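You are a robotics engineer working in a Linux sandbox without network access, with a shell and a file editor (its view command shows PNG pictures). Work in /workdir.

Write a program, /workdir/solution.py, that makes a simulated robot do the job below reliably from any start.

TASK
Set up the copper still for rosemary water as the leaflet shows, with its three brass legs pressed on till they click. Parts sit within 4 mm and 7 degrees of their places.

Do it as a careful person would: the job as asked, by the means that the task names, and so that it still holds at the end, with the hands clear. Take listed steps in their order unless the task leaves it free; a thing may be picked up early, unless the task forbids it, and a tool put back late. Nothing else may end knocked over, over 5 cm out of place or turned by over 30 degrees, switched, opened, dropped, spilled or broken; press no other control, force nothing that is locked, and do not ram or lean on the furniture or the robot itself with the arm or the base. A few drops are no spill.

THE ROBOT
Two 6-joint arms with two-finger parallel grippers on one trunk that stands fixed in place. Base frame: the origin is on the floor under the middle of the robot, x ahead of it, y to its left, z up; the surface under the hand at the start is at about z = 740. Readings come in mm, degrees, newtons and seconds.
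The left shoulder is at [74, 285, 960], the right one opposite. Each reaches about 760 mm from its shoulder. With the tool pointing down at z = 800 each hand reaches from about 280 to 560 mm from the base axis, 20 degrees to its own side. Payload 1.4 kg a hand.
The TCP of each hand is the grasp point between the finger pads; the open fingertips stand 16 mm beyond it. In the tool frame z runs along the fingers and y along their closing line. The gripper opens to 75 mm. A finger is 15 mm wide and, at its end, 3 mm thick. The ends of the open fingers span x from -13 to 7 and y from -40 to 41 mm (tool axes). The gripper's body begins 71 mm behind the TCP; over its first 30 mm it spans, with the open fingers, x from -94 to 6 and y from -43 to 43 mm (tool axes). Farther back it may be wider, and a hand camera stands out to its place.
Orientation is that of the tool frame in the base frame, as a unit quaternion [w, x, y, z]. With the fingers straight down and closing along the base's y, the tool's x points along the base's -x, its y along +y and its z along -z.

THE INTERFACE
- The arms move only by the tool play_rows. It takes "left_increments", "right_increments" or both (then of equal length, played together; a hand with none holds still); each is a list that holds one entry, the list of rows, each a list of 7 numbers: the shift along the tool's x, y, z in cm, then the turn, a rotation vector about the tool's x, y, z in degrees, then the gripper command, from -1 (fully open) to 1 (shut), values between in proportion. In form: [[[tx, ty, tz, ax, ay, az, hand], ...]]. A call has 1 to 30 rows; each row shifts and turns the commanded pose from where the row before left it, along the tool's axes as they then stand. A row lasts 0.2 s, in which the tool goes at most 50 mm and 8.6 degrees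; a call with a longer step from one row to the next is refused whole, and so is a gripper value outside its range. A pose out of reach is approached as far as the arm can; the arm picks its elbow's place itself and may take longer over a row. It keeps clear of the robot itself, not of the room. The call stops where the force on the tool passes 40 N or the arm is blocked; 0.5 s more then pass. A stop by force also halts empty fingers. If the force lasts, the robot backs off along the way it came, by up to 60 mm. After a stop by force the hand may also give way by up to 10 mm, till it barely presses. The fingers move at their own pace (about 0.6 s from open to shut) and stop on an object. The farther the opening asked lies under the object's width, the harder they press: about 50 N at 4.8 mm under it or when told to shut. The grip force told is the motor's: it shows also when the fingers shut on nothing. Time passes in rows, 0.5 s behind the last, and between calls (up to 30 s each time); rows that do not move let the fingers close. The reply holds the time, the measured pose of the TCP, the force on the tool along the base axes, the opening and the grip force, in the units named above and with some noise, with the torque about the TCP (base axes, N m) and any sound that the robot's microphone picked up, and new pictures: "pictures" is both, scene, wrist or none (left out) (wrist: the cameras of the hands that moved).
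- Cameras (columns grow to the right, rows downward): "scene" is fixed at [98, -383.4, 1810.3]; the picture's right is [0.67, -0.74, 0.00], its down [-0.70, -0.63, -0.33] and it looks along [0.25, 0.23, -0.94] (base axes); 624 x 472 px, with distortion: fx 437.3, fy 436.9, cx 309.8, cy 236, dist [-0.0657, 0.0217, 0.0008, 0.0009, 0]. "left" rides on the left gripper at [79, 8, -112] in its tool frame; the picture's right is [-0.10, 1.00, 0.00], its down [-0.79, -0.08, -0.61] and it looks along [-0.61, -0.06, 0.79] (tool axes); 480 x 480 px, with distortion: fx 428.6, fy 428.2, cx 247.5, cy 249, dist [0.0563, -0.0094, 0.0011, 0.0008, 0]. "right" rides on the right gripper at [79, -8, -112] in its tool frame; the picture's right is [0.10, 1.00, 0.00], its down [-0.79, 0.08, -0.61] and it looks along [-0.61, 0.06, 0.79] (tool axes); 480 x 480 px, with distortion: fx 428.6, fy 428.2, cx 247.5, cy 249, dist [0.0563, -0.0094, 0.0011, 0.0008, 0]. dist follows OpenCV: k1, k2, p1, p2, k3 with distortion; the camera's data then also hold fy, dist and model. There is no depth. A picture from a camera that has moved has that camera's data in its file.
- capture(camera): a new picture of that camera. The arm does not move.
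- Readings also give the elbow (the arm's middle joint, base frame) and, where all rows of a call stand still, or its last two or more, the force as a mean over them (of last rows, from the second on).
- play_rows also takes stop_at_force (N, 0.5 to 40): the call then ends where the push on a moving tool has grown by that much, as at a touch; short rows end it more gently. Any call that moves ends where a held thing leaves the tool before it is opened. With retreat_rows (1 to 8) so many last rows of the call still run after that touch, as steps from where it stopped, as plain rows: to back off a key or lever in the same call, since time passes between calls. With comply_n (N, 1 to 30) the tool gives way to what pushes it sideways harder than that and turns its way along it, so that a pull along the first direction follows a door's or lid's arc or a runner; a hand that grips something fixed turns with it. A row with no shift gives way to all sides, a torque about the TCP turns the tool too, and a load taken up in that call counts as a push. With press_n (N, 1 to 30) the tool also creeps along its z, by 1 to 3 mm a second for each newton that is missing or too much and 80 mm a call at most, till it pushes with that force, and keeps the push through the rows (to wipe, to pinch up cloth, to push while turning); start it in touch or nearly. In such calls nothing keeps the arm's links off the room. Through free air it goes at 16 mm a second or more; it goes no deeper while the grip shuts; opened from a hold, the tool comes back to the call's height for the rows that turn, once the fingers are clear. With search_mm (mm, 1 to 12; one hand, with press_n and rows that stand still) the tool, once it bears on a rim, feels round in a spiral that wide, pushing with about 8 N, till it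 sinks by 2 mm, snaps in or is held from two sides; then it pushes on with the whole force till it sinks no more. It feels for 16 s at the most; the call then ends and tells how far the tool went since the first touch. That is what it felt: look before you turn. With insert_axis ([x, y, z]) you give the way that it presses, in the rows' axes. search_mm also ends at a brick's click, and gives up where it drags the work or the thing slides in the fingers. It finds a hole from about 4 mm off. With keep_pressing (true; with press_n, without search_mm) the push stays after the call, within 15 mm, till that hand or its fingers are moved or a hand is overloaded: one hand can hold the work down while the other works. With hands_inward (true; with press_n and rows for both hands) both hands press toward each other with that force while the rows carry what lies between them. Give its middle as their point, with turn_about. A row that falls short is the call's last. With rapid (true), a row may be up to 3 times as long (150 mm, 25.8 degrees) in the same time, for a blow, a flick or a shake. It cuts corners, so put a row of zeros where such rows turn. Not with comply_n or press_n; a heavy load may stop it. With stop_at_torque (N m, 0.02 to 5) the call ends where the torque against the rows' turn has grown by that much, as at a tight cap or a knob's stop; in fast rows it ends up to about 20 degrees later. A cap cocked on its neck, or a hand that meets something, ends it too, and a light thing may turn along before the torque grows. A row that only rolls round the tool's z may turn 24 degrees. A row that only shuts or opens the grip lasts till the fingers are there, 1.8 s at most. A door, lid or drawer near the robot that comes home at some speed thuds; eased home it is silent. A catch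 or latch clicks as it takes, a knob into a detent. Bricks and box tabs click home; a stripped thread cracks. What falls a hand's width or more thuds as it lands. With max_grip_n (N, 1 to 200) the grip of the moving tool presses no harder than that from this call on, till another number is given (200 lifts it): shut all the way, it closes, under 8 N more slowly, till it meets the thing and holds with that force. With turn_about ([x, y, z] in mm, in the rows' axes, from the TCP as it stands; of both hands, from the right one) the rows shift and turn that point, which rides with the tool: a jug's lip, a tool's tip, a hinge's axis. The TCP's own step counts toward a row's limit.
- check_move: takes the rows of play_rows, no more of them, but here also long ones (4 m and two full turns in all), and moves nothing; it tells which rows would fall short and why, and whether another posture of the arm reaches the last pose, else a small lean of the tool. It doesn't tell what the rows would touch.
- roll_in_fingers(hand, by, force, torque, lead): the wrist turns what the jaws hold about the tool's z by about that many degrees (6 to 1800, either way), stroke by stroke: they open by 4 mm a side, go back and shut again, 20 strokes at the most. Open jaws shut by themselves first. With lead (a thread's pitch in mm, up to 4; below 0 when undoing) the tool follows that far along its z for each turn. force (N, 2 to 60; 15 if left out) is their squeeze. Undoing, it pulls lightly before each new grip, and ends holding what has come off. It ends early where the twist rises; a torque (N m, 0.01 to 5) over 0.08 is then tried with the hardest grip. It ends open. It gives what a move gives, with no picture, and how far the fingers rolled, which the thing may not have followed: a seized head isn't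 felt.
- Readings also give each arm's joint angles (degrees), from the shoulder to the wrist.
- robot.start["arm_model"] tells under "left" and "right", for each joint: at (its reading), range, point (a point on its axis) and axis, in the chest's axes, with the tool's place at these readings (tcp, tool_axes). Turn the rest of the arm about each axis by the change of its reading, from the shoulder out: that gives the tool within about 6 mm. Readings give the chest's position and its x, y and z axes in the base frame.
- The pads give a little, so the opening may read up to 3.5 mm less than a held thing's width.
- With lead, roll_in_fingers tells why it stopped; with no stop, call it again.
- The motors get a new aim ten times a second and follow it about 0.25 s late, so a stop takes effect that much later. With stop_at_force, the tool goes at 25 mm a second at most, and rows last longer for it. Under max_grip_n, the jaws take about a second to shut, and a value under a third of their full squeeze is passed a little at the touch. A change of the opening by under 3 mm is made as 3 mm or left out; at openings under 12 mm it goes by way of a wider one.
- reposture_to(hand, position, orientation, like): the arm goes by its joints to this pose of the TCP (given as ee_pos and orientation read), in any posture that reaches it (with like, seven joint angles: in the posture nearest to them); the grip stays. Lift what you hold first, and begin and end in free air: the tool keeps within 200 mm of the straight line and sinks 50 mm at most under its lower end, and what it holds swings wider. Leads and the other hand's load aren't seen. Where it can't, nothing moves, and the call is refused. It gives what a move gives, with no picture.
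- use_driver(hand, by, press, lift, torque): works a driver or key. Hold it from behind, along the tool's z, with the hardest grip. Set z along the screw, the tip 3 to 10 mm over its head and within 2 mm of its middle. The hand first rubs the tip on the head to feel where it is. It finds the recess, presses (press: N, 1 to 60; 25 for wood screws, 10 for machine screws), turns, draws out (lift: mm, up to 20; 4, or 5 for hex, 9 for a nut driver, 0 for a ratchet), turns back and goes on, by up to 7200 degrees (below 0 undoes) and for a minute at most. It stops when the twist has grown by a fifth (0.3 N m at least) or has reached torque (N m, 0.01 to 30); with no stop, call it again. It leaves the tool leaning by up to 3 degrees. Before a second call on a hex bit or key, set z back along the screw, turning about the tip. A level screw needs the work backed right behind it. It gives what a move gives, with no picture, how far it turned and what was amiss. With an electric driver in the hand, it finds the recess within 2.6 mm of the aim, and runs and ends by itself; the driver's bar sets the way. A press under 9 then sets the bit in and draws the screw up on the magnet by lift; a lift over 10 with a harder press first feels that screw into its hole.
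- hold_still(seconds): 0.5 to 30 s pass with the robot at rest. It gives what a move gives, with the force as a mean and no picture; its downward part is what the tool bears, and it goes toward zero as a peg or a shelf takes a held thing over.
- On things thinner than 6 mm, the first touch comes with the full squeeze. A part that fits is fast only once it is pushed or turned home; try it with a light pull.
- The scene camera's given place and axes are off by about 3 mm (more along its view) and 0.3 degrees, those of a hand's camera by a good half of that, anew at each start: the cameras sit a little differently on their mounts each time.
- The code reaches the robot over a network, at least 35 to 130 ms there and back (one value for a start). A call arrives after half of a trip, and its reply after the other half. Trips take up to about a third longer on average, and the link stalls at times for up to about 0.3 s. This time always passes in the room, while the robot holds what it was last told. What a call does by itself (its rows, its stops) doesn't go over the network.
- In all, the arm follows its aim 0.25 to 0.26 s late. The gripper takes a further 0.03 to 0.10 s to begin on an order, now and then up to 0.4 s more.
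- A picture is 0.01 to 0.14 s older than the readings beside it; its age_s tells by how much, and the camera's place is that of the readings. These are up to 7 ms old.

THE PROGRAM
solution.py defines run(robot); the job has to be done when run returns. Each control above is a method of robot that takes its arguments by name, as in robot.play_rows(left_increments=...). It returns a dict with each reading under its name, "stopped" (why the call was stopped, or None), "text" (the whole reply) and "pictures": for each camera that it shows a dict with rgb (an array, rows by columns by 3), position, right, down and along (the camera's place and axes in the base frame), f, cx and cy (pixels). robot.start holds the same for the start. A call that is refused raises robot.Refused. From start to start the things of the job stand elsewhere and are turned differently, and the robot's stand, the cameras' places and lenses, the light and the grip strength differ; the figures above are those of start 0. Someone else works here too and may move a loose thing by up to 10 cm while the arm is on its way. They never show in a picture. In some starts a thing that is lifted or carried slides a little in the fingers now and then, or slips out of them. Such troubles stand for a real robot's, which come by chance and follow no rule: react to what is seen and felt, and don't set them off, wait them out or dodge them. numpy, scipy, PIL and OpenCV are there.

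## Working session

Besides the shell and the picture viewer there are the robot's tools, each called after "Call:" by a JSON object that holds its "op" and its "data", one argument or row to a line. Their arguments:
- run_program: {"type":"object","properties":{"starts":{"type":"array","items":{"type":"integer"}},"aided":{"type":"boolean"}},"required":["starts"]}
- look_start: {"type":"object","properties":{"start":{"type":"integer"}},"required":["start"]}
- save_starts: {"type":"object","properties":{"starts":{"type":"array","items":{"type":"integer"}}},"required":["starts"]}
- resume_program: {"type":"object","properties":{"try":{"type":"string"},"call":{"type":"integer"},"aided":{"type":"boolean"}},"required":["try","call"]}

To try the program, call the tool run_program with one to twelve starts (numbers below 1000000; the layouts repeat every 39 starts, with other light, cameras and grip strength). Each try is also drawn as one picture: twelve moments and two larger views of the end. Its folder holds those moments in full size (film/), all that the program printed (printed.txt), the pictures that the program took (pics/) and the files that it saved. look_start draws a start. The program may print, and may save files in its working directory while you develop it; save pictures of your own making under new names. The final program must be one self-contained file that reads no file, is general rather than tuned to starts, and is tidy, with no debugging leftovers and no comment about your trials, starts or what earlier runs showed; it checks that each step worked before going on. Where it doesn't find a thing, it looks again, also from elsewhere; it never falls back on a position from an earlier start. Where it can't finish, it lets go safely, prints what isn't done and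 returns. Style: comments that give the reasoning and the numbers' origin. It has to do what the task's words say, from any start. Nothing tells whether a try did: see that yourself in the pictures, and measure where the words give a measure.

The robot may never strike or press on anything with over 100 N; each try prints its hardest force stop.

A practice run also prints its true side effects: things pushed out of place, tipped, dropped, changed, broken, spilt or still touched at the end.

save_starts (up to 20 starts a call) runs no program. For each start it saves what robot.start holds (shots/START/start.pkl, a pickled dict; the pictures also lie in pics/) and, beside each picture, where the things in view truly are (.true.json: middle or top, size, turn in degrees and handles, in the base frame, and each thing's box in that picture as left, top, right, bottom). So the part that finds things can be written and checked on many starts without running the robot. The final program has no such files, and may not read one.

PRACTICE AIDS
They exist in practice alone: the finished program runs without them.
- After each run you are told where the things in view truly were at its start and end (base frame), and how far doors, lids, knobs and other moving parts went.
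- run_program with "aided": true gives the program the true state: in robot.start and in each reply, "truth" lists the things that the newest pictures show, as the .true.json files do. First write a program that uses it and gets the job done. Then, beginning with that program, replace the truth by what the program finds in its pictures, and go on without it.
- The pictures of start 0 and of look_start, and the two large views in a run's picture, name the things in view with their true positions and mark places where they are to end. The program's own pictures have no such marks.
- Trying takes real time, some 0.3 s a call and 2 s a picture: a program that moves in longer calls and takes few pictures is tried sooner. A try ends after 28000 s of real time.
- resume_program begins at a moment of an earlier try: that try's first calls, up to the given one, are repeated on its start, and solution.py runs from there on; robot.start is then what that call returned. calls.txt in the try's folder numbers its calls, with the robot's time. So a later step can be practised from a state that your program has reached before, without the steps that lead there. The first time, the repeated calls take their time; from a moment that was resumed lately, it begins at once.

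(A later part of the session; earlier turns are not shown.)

View /workdir/start0/pics/000_scene.png

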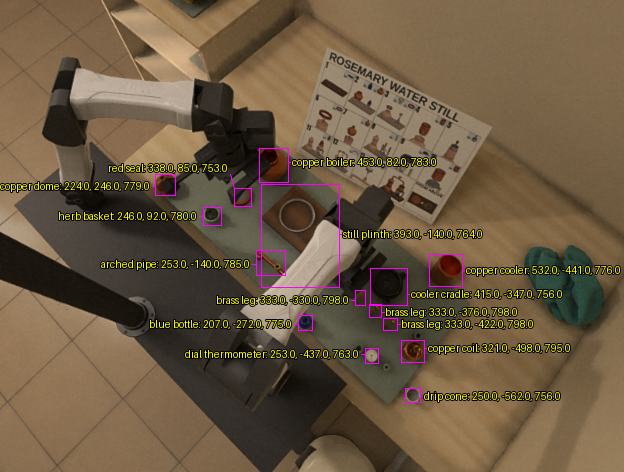

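View /workdir/v/p0.png

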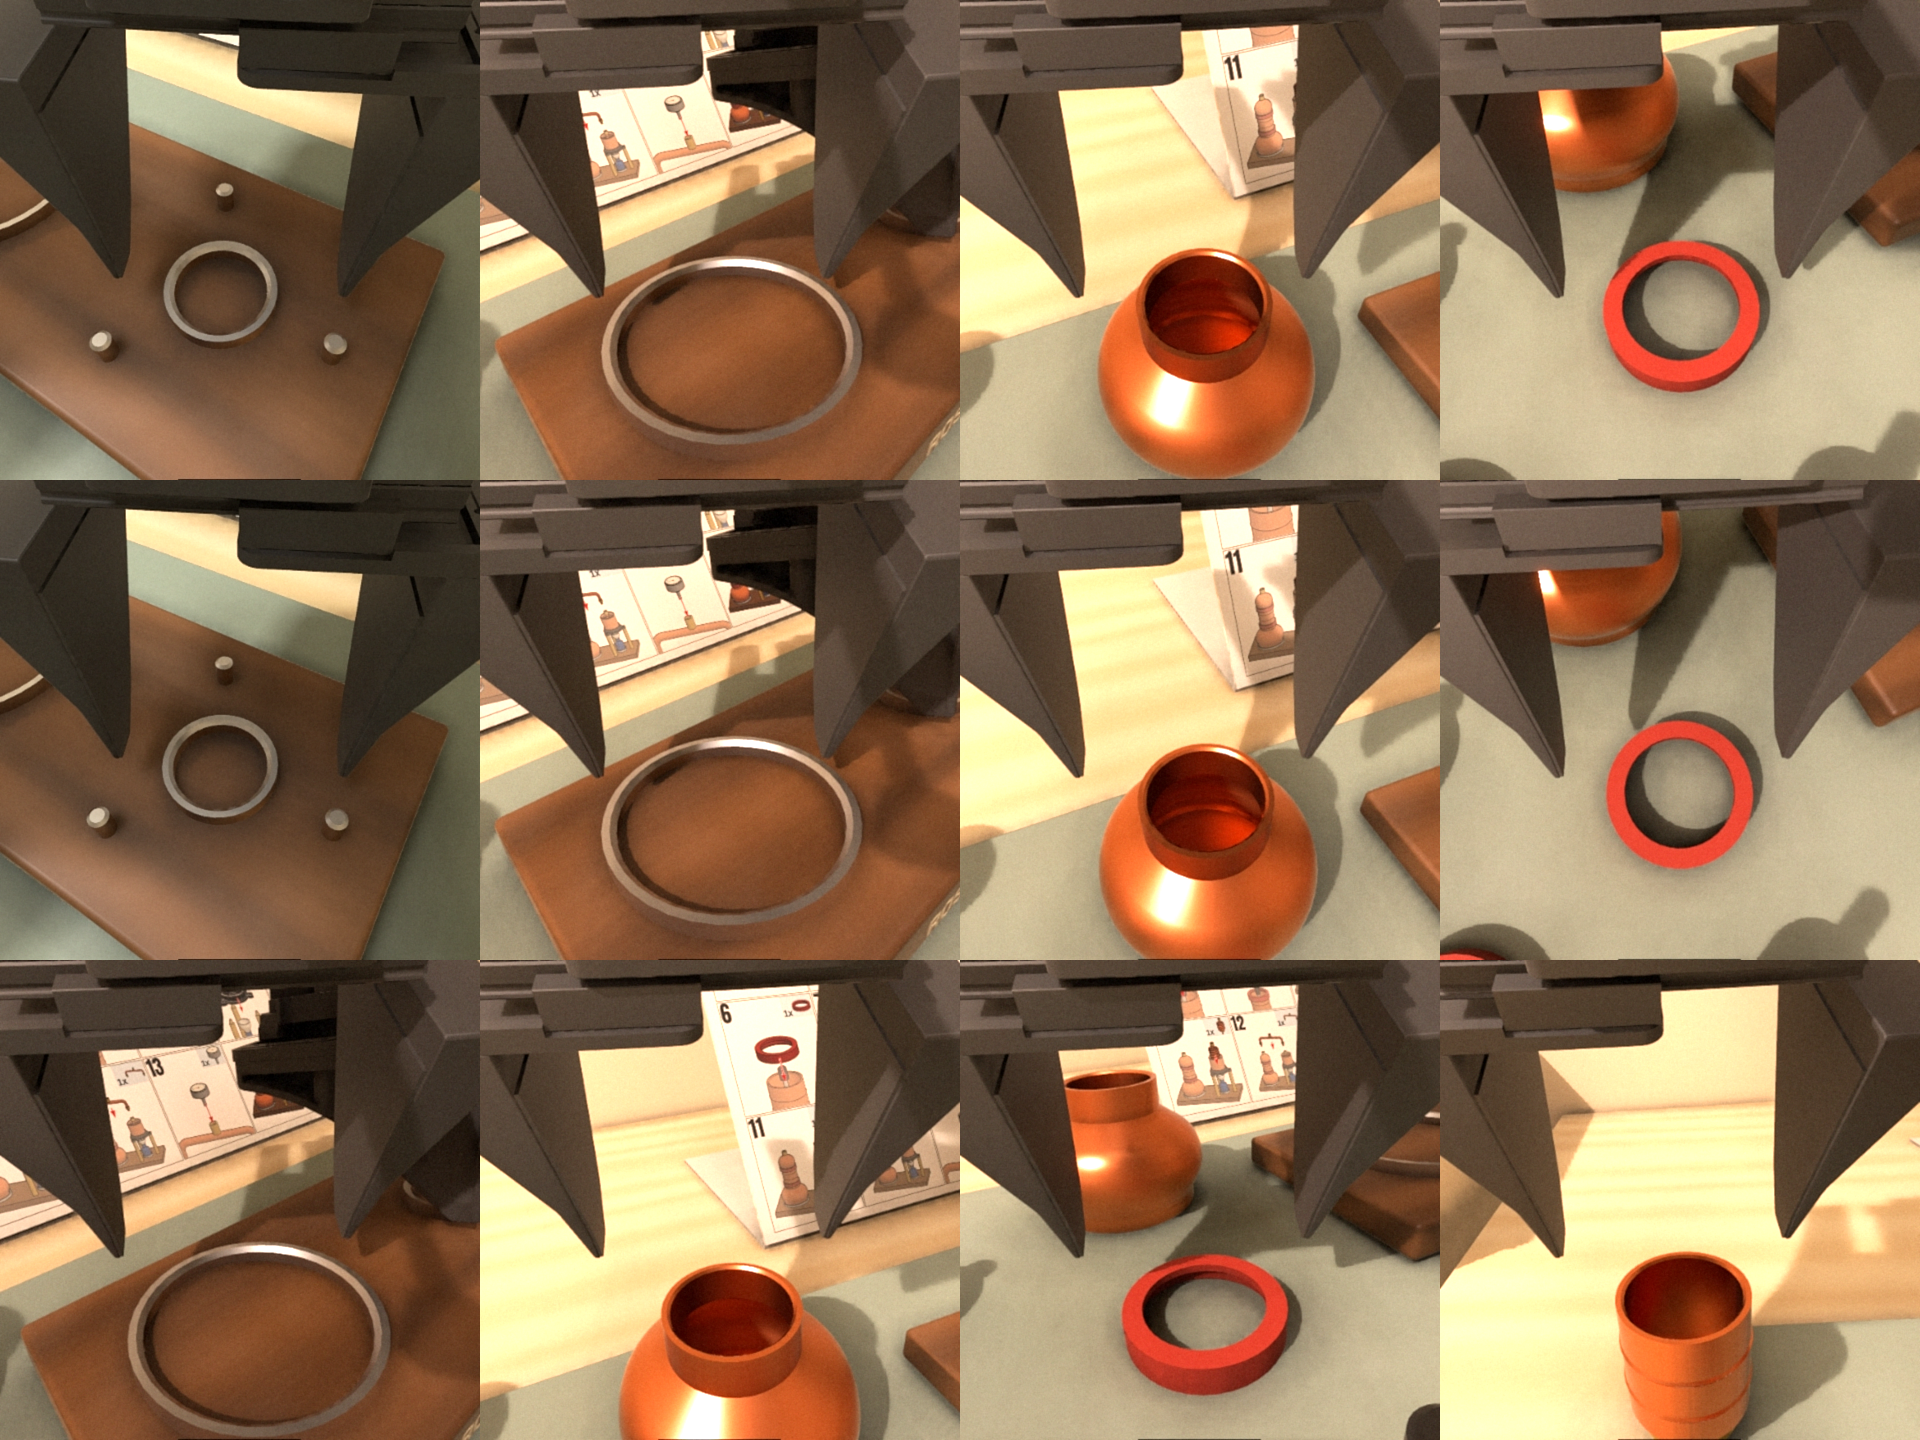

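View /workdir/v/p1.png

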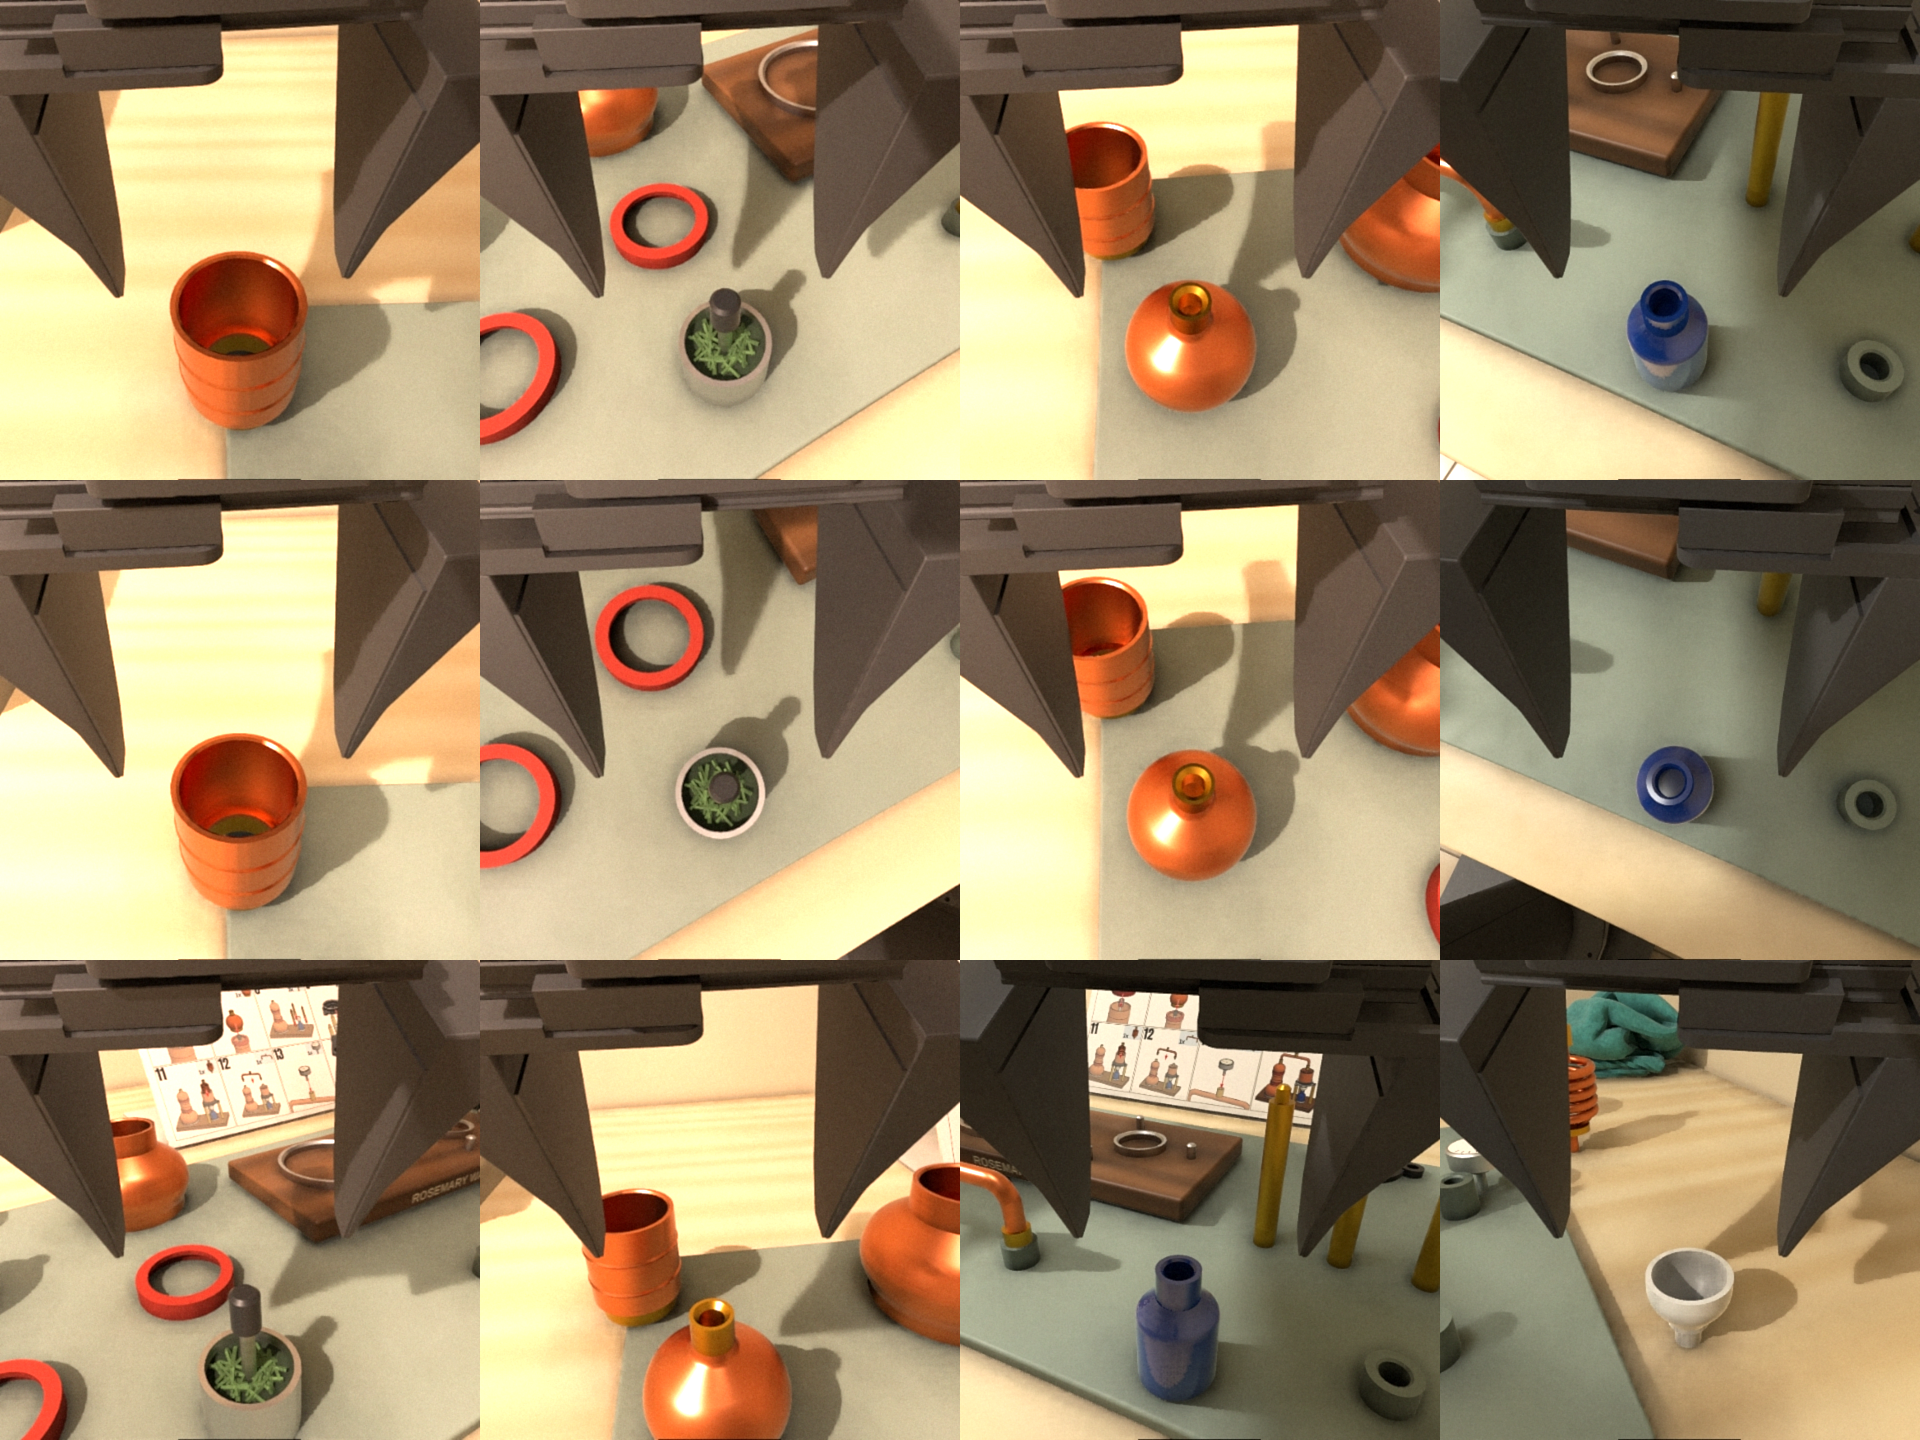

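View /workdir/v/p2.png

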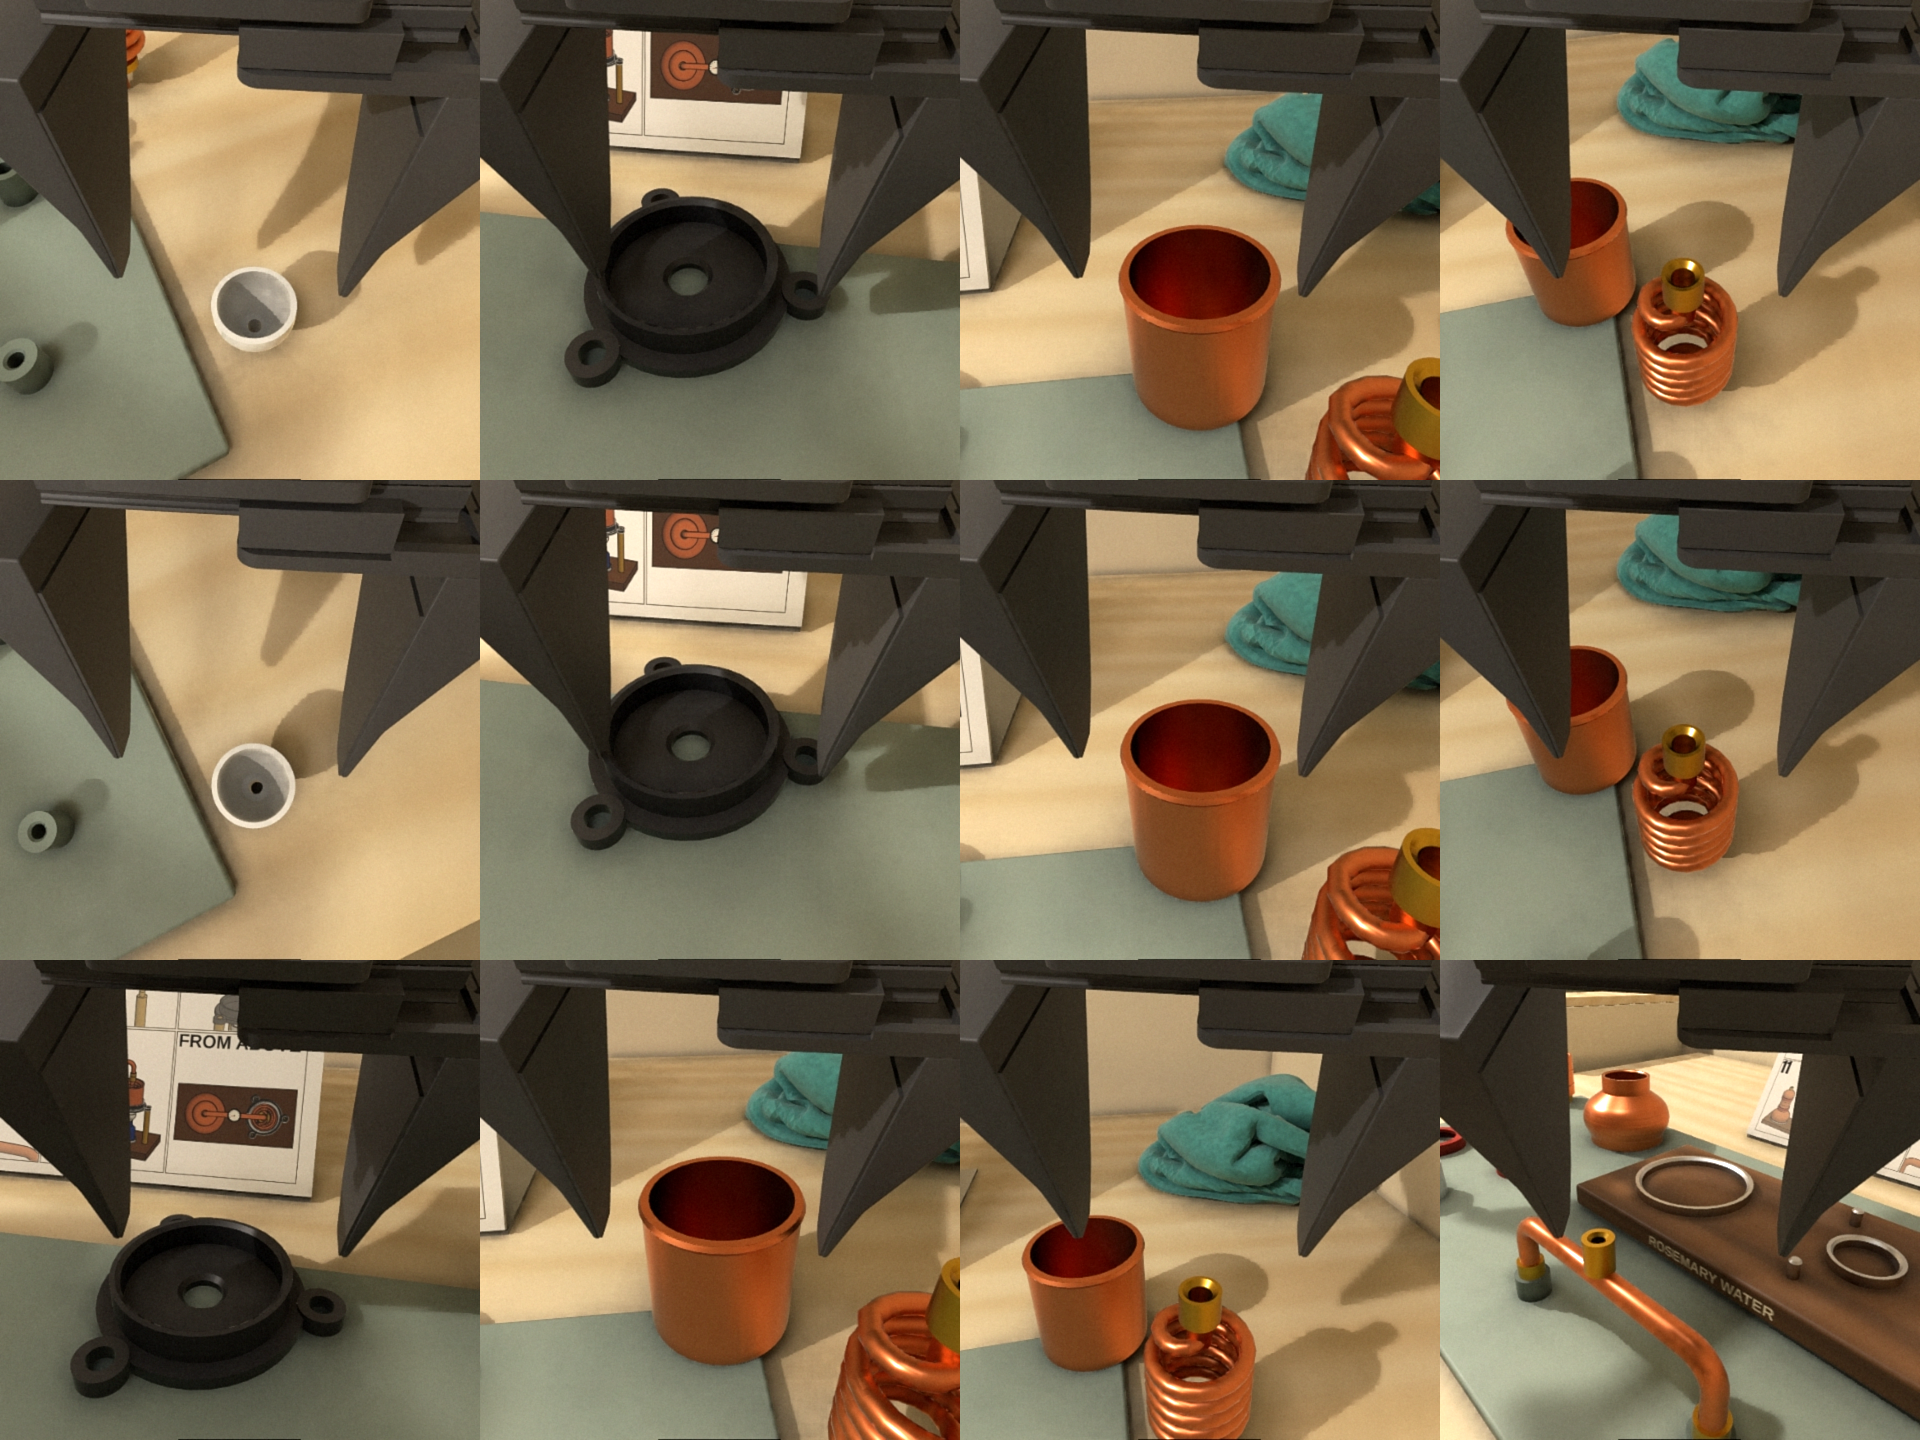

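View /workdir/v/p3.png

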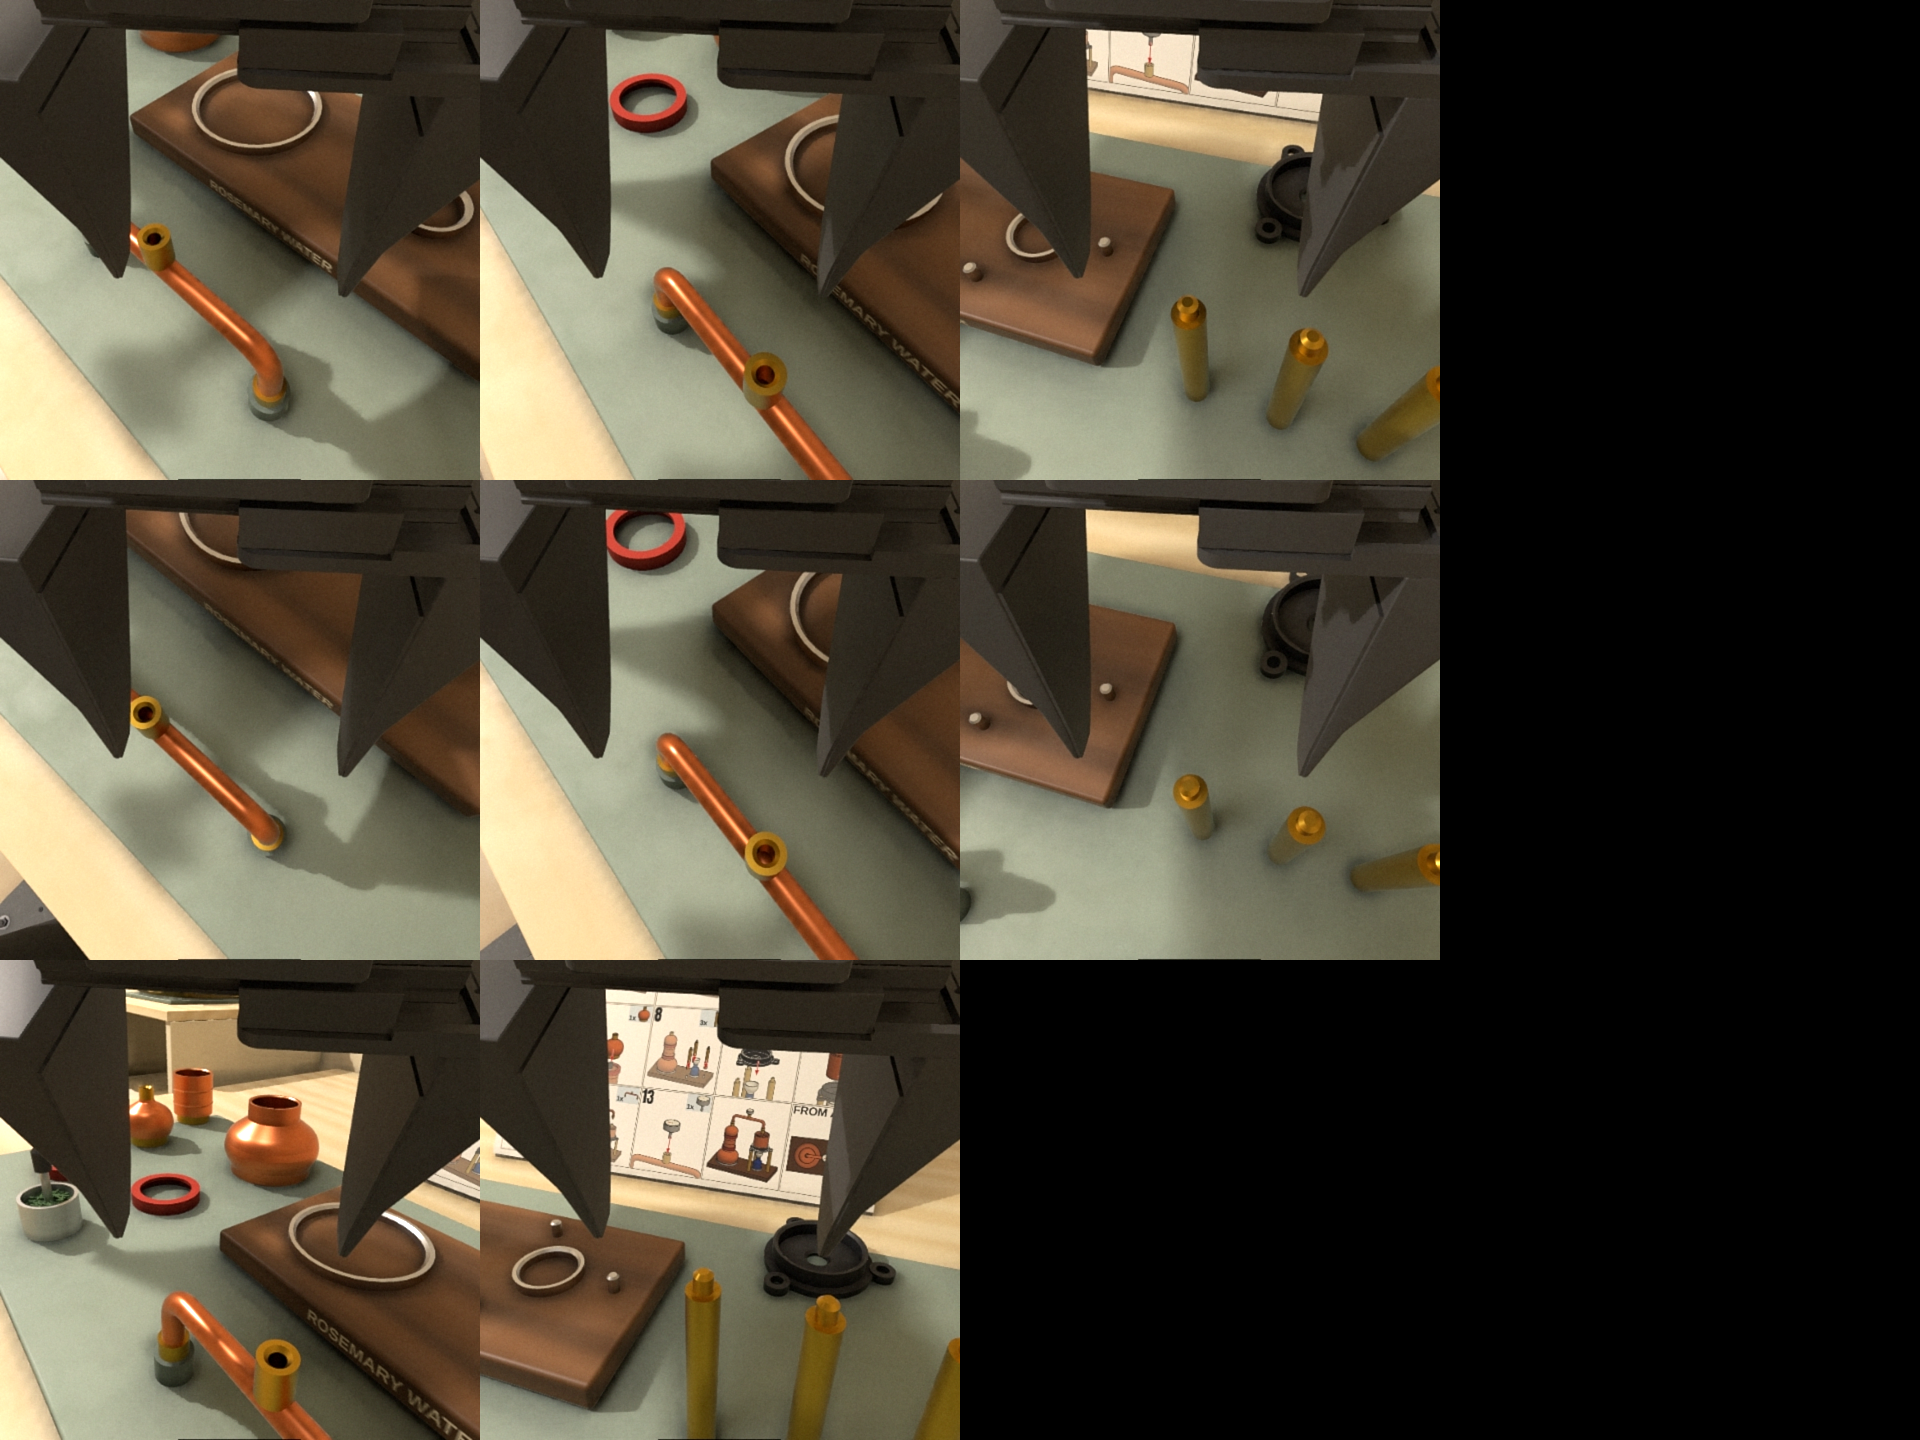

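```bash
cd /workdir && cat runs/010_start15/calls.txt | head -8 | cut -c1-200; cat shots/15/pics/*scene*.true.json | head -c 1500; ls shots/15 shots/15/pics; cat exp/drive.py | head -40; cat runs/010_start15/printed.txt | tail -20 | cut -c1-300
```

```text
1 1.6 s play_rows
2 2.3 s reposture_to
3 3.9 s play_rows
4 4.7 s reposture_to
5 7.4 s play_rows
6 9.8 s play_rows
7 12.2 s play_rows
8 14.5 s play_rows
{"time_s": 0.0, "things": [{"name": "still plinth", "centre": [493.0, -40.0, 764.0], "size": [270.0, 130.0, 32.0], "yaw": -90.0, "tilt": 0, "foot_top_z": [748.0, 780.0], "box": [290, 183, 403, 275]}, {"name": "copper boiler", "centre": [553.0, 182.0, 783.0], "size": [96.0, 96.0, 70.0], "yaw": -90.0, "tilt": 0, "foot_top_z": [748.0, 818.0], "box": [268, 151, 303, 184]}, {"name": "red seal", "centre": [438.0, 185.0, 753.0], "size": [58.0, 58.0, 11.0], "yaw": -90.0, "tilt": 0, "foot_top_z": [748.0, 759.0], "box": [251, 193, 274, 215]}, {"name": "copper column", "centre": [574.0, 353.0, 779.0], "size": [50.0, 50.0, 62.0], "yaw": -179.0, "tilt": 0, "foot_top_z": [748.0, 810.0], "box": [225, 117, 247, 143]}, {"name": "herb basket", "centre": [346.0, 192.0, 780.0], "size": [41.0, 41.0, 64.0], "yaw": -90.0, "tilt": 0, "foot_top_z": [748.0, 812.0], "box": [233, 223, 250, 240]}, {"name": "red seal", "centre": [393.0, 290.0, 753.0], "size": [58.0, 58.0, 11.0], "yaw": 164.0, "tilt": 0, "foot_top_z": [748.0, 759.0], "box": [210, 188, 232, 210]}, {"name": "copper dome", "centre": [490.0, 315.0, 779.0], "size": [58.0, 58.0, 62.0], "yaw": 164.0, "tilt": 0, "foot_top_z": [748.0, 810.0], "box": [221, 153, 242, 174]}, {"name": "blue bottle", "centre": [323.0, -221.0, 775.0], "size": [34.0, 34.0, 54.0], "yaw": -180.0, "tilt": 0, "foot_top_z": [748.0, 802.0], "box": [367, 314, 383, 328]},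 {"name": "drip cone", "centre": [334.0, -468.0, 756.0], "size": [32.0, 30.0, 33.0], "yaw": -66.0, "tilt": 0, shots/15:
pics
start.pkl

shots/15/pics:
000_left.json
000_left.png
000_left.true.json
000_right.json
000_right.png
000_right.true.json
000_scene.json
000_scene.png
000_scene.true.json
import pickle, time
np.set_printoptions(precision=2,suppress=True,linewidth=200)
def reading(r,h): return pose(Rotation.from_quat(r[h+'_orientation'],scalar_first=True).as_matrix(),r[h+'_ee_pos'])
class Drv:
    def __init__(s,robot):
        s.robot=robot;s.r=robot.start;s.cmd={h:reading(s.r,h) for h in ('left','right')};s.g={'left':-1,'right':-1};s.log=[]
    def path(s,h,Ts,pics=None,tag='',**kw):
        rows=[];T=s.cmd[h]
        for U in Ts:
            rows.append([float(v) for v in (*(T[:3,:3].T@(U[:3,3]-T[:3,3])/10),*rotvec(T[:3,:3].T@U[:3,:3]),s.g[h])]);T=U
        s.cmd[h]=T
        for i in range(0,len(rows),30):
            k=dict(kw)
            if pics and i+30>=len(rows): k['pictures']=pics
            s.r=s.robot.play_rows(**{h+'_increments':[rows[i:i+30]]},**k)
            if s.r['stopped']: print('STOP',s.r['stopped']); s.cmd[h]=reading(s.r,h); break
        s.log.append(dict(r=dict(s.r),cmd=s.cmd[h].copy(),h=h,tag=tag))
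    def joint(s,h,T,pics=None,tag='',still=1):
        q0=inverse(h,s.cmd[h]);q1=inverse(h,T)
        n=1
        while True:
            Ts=forward(h,q0+(q1-q0)*np.linspace(0,1,n+1)[:,None])[0]
            if max(max(norm(gap(a,b)[:3])/40,norm(gap(a,b)[3:])/8) for a,b in zip(Ts,Ts[1:]))<1: break
            n+=1
        s.path(h,list(Ts[1:])+[Ts[-1]]*still,pics,tag)
    def line(s,h,T,step=20,pics=None,tag='',still=1,**kw):
        A=s.cmd[h];d=gap(A,T);n=int(max(1,np.ceil(max(norm(d[:3])/step,norm(d[3:])/8))))
        s.path(h,[nudged(A,d*k/n) for k in range(1,n+1)]+[T]*still,pics,tag,**kw)
    def grip(s,h,g,pics=None,**kw):
        s.g[h]=g;s.path(h,[s.cmd[h]]*2,pics,'grip',**kw)
    def save(s): pickle.dump(s.log,open('log.pkl','wb'))
def tool(p,yaw,pitch,roll=0,spin=0): return pose(rot([0,0,yaw])@rot([0,-pitch,0])@rot([roll,0,0])@DOWN@rot([0,0,spin]),p)
def azim(h,p): return np.degrees(np.arctan2(*(np.array(p)[:2]-SHOULDER[h][:2])[::-1]))
def park(h): return pose(DOWN,[270,330 if h=='left' else -330,1000])
```

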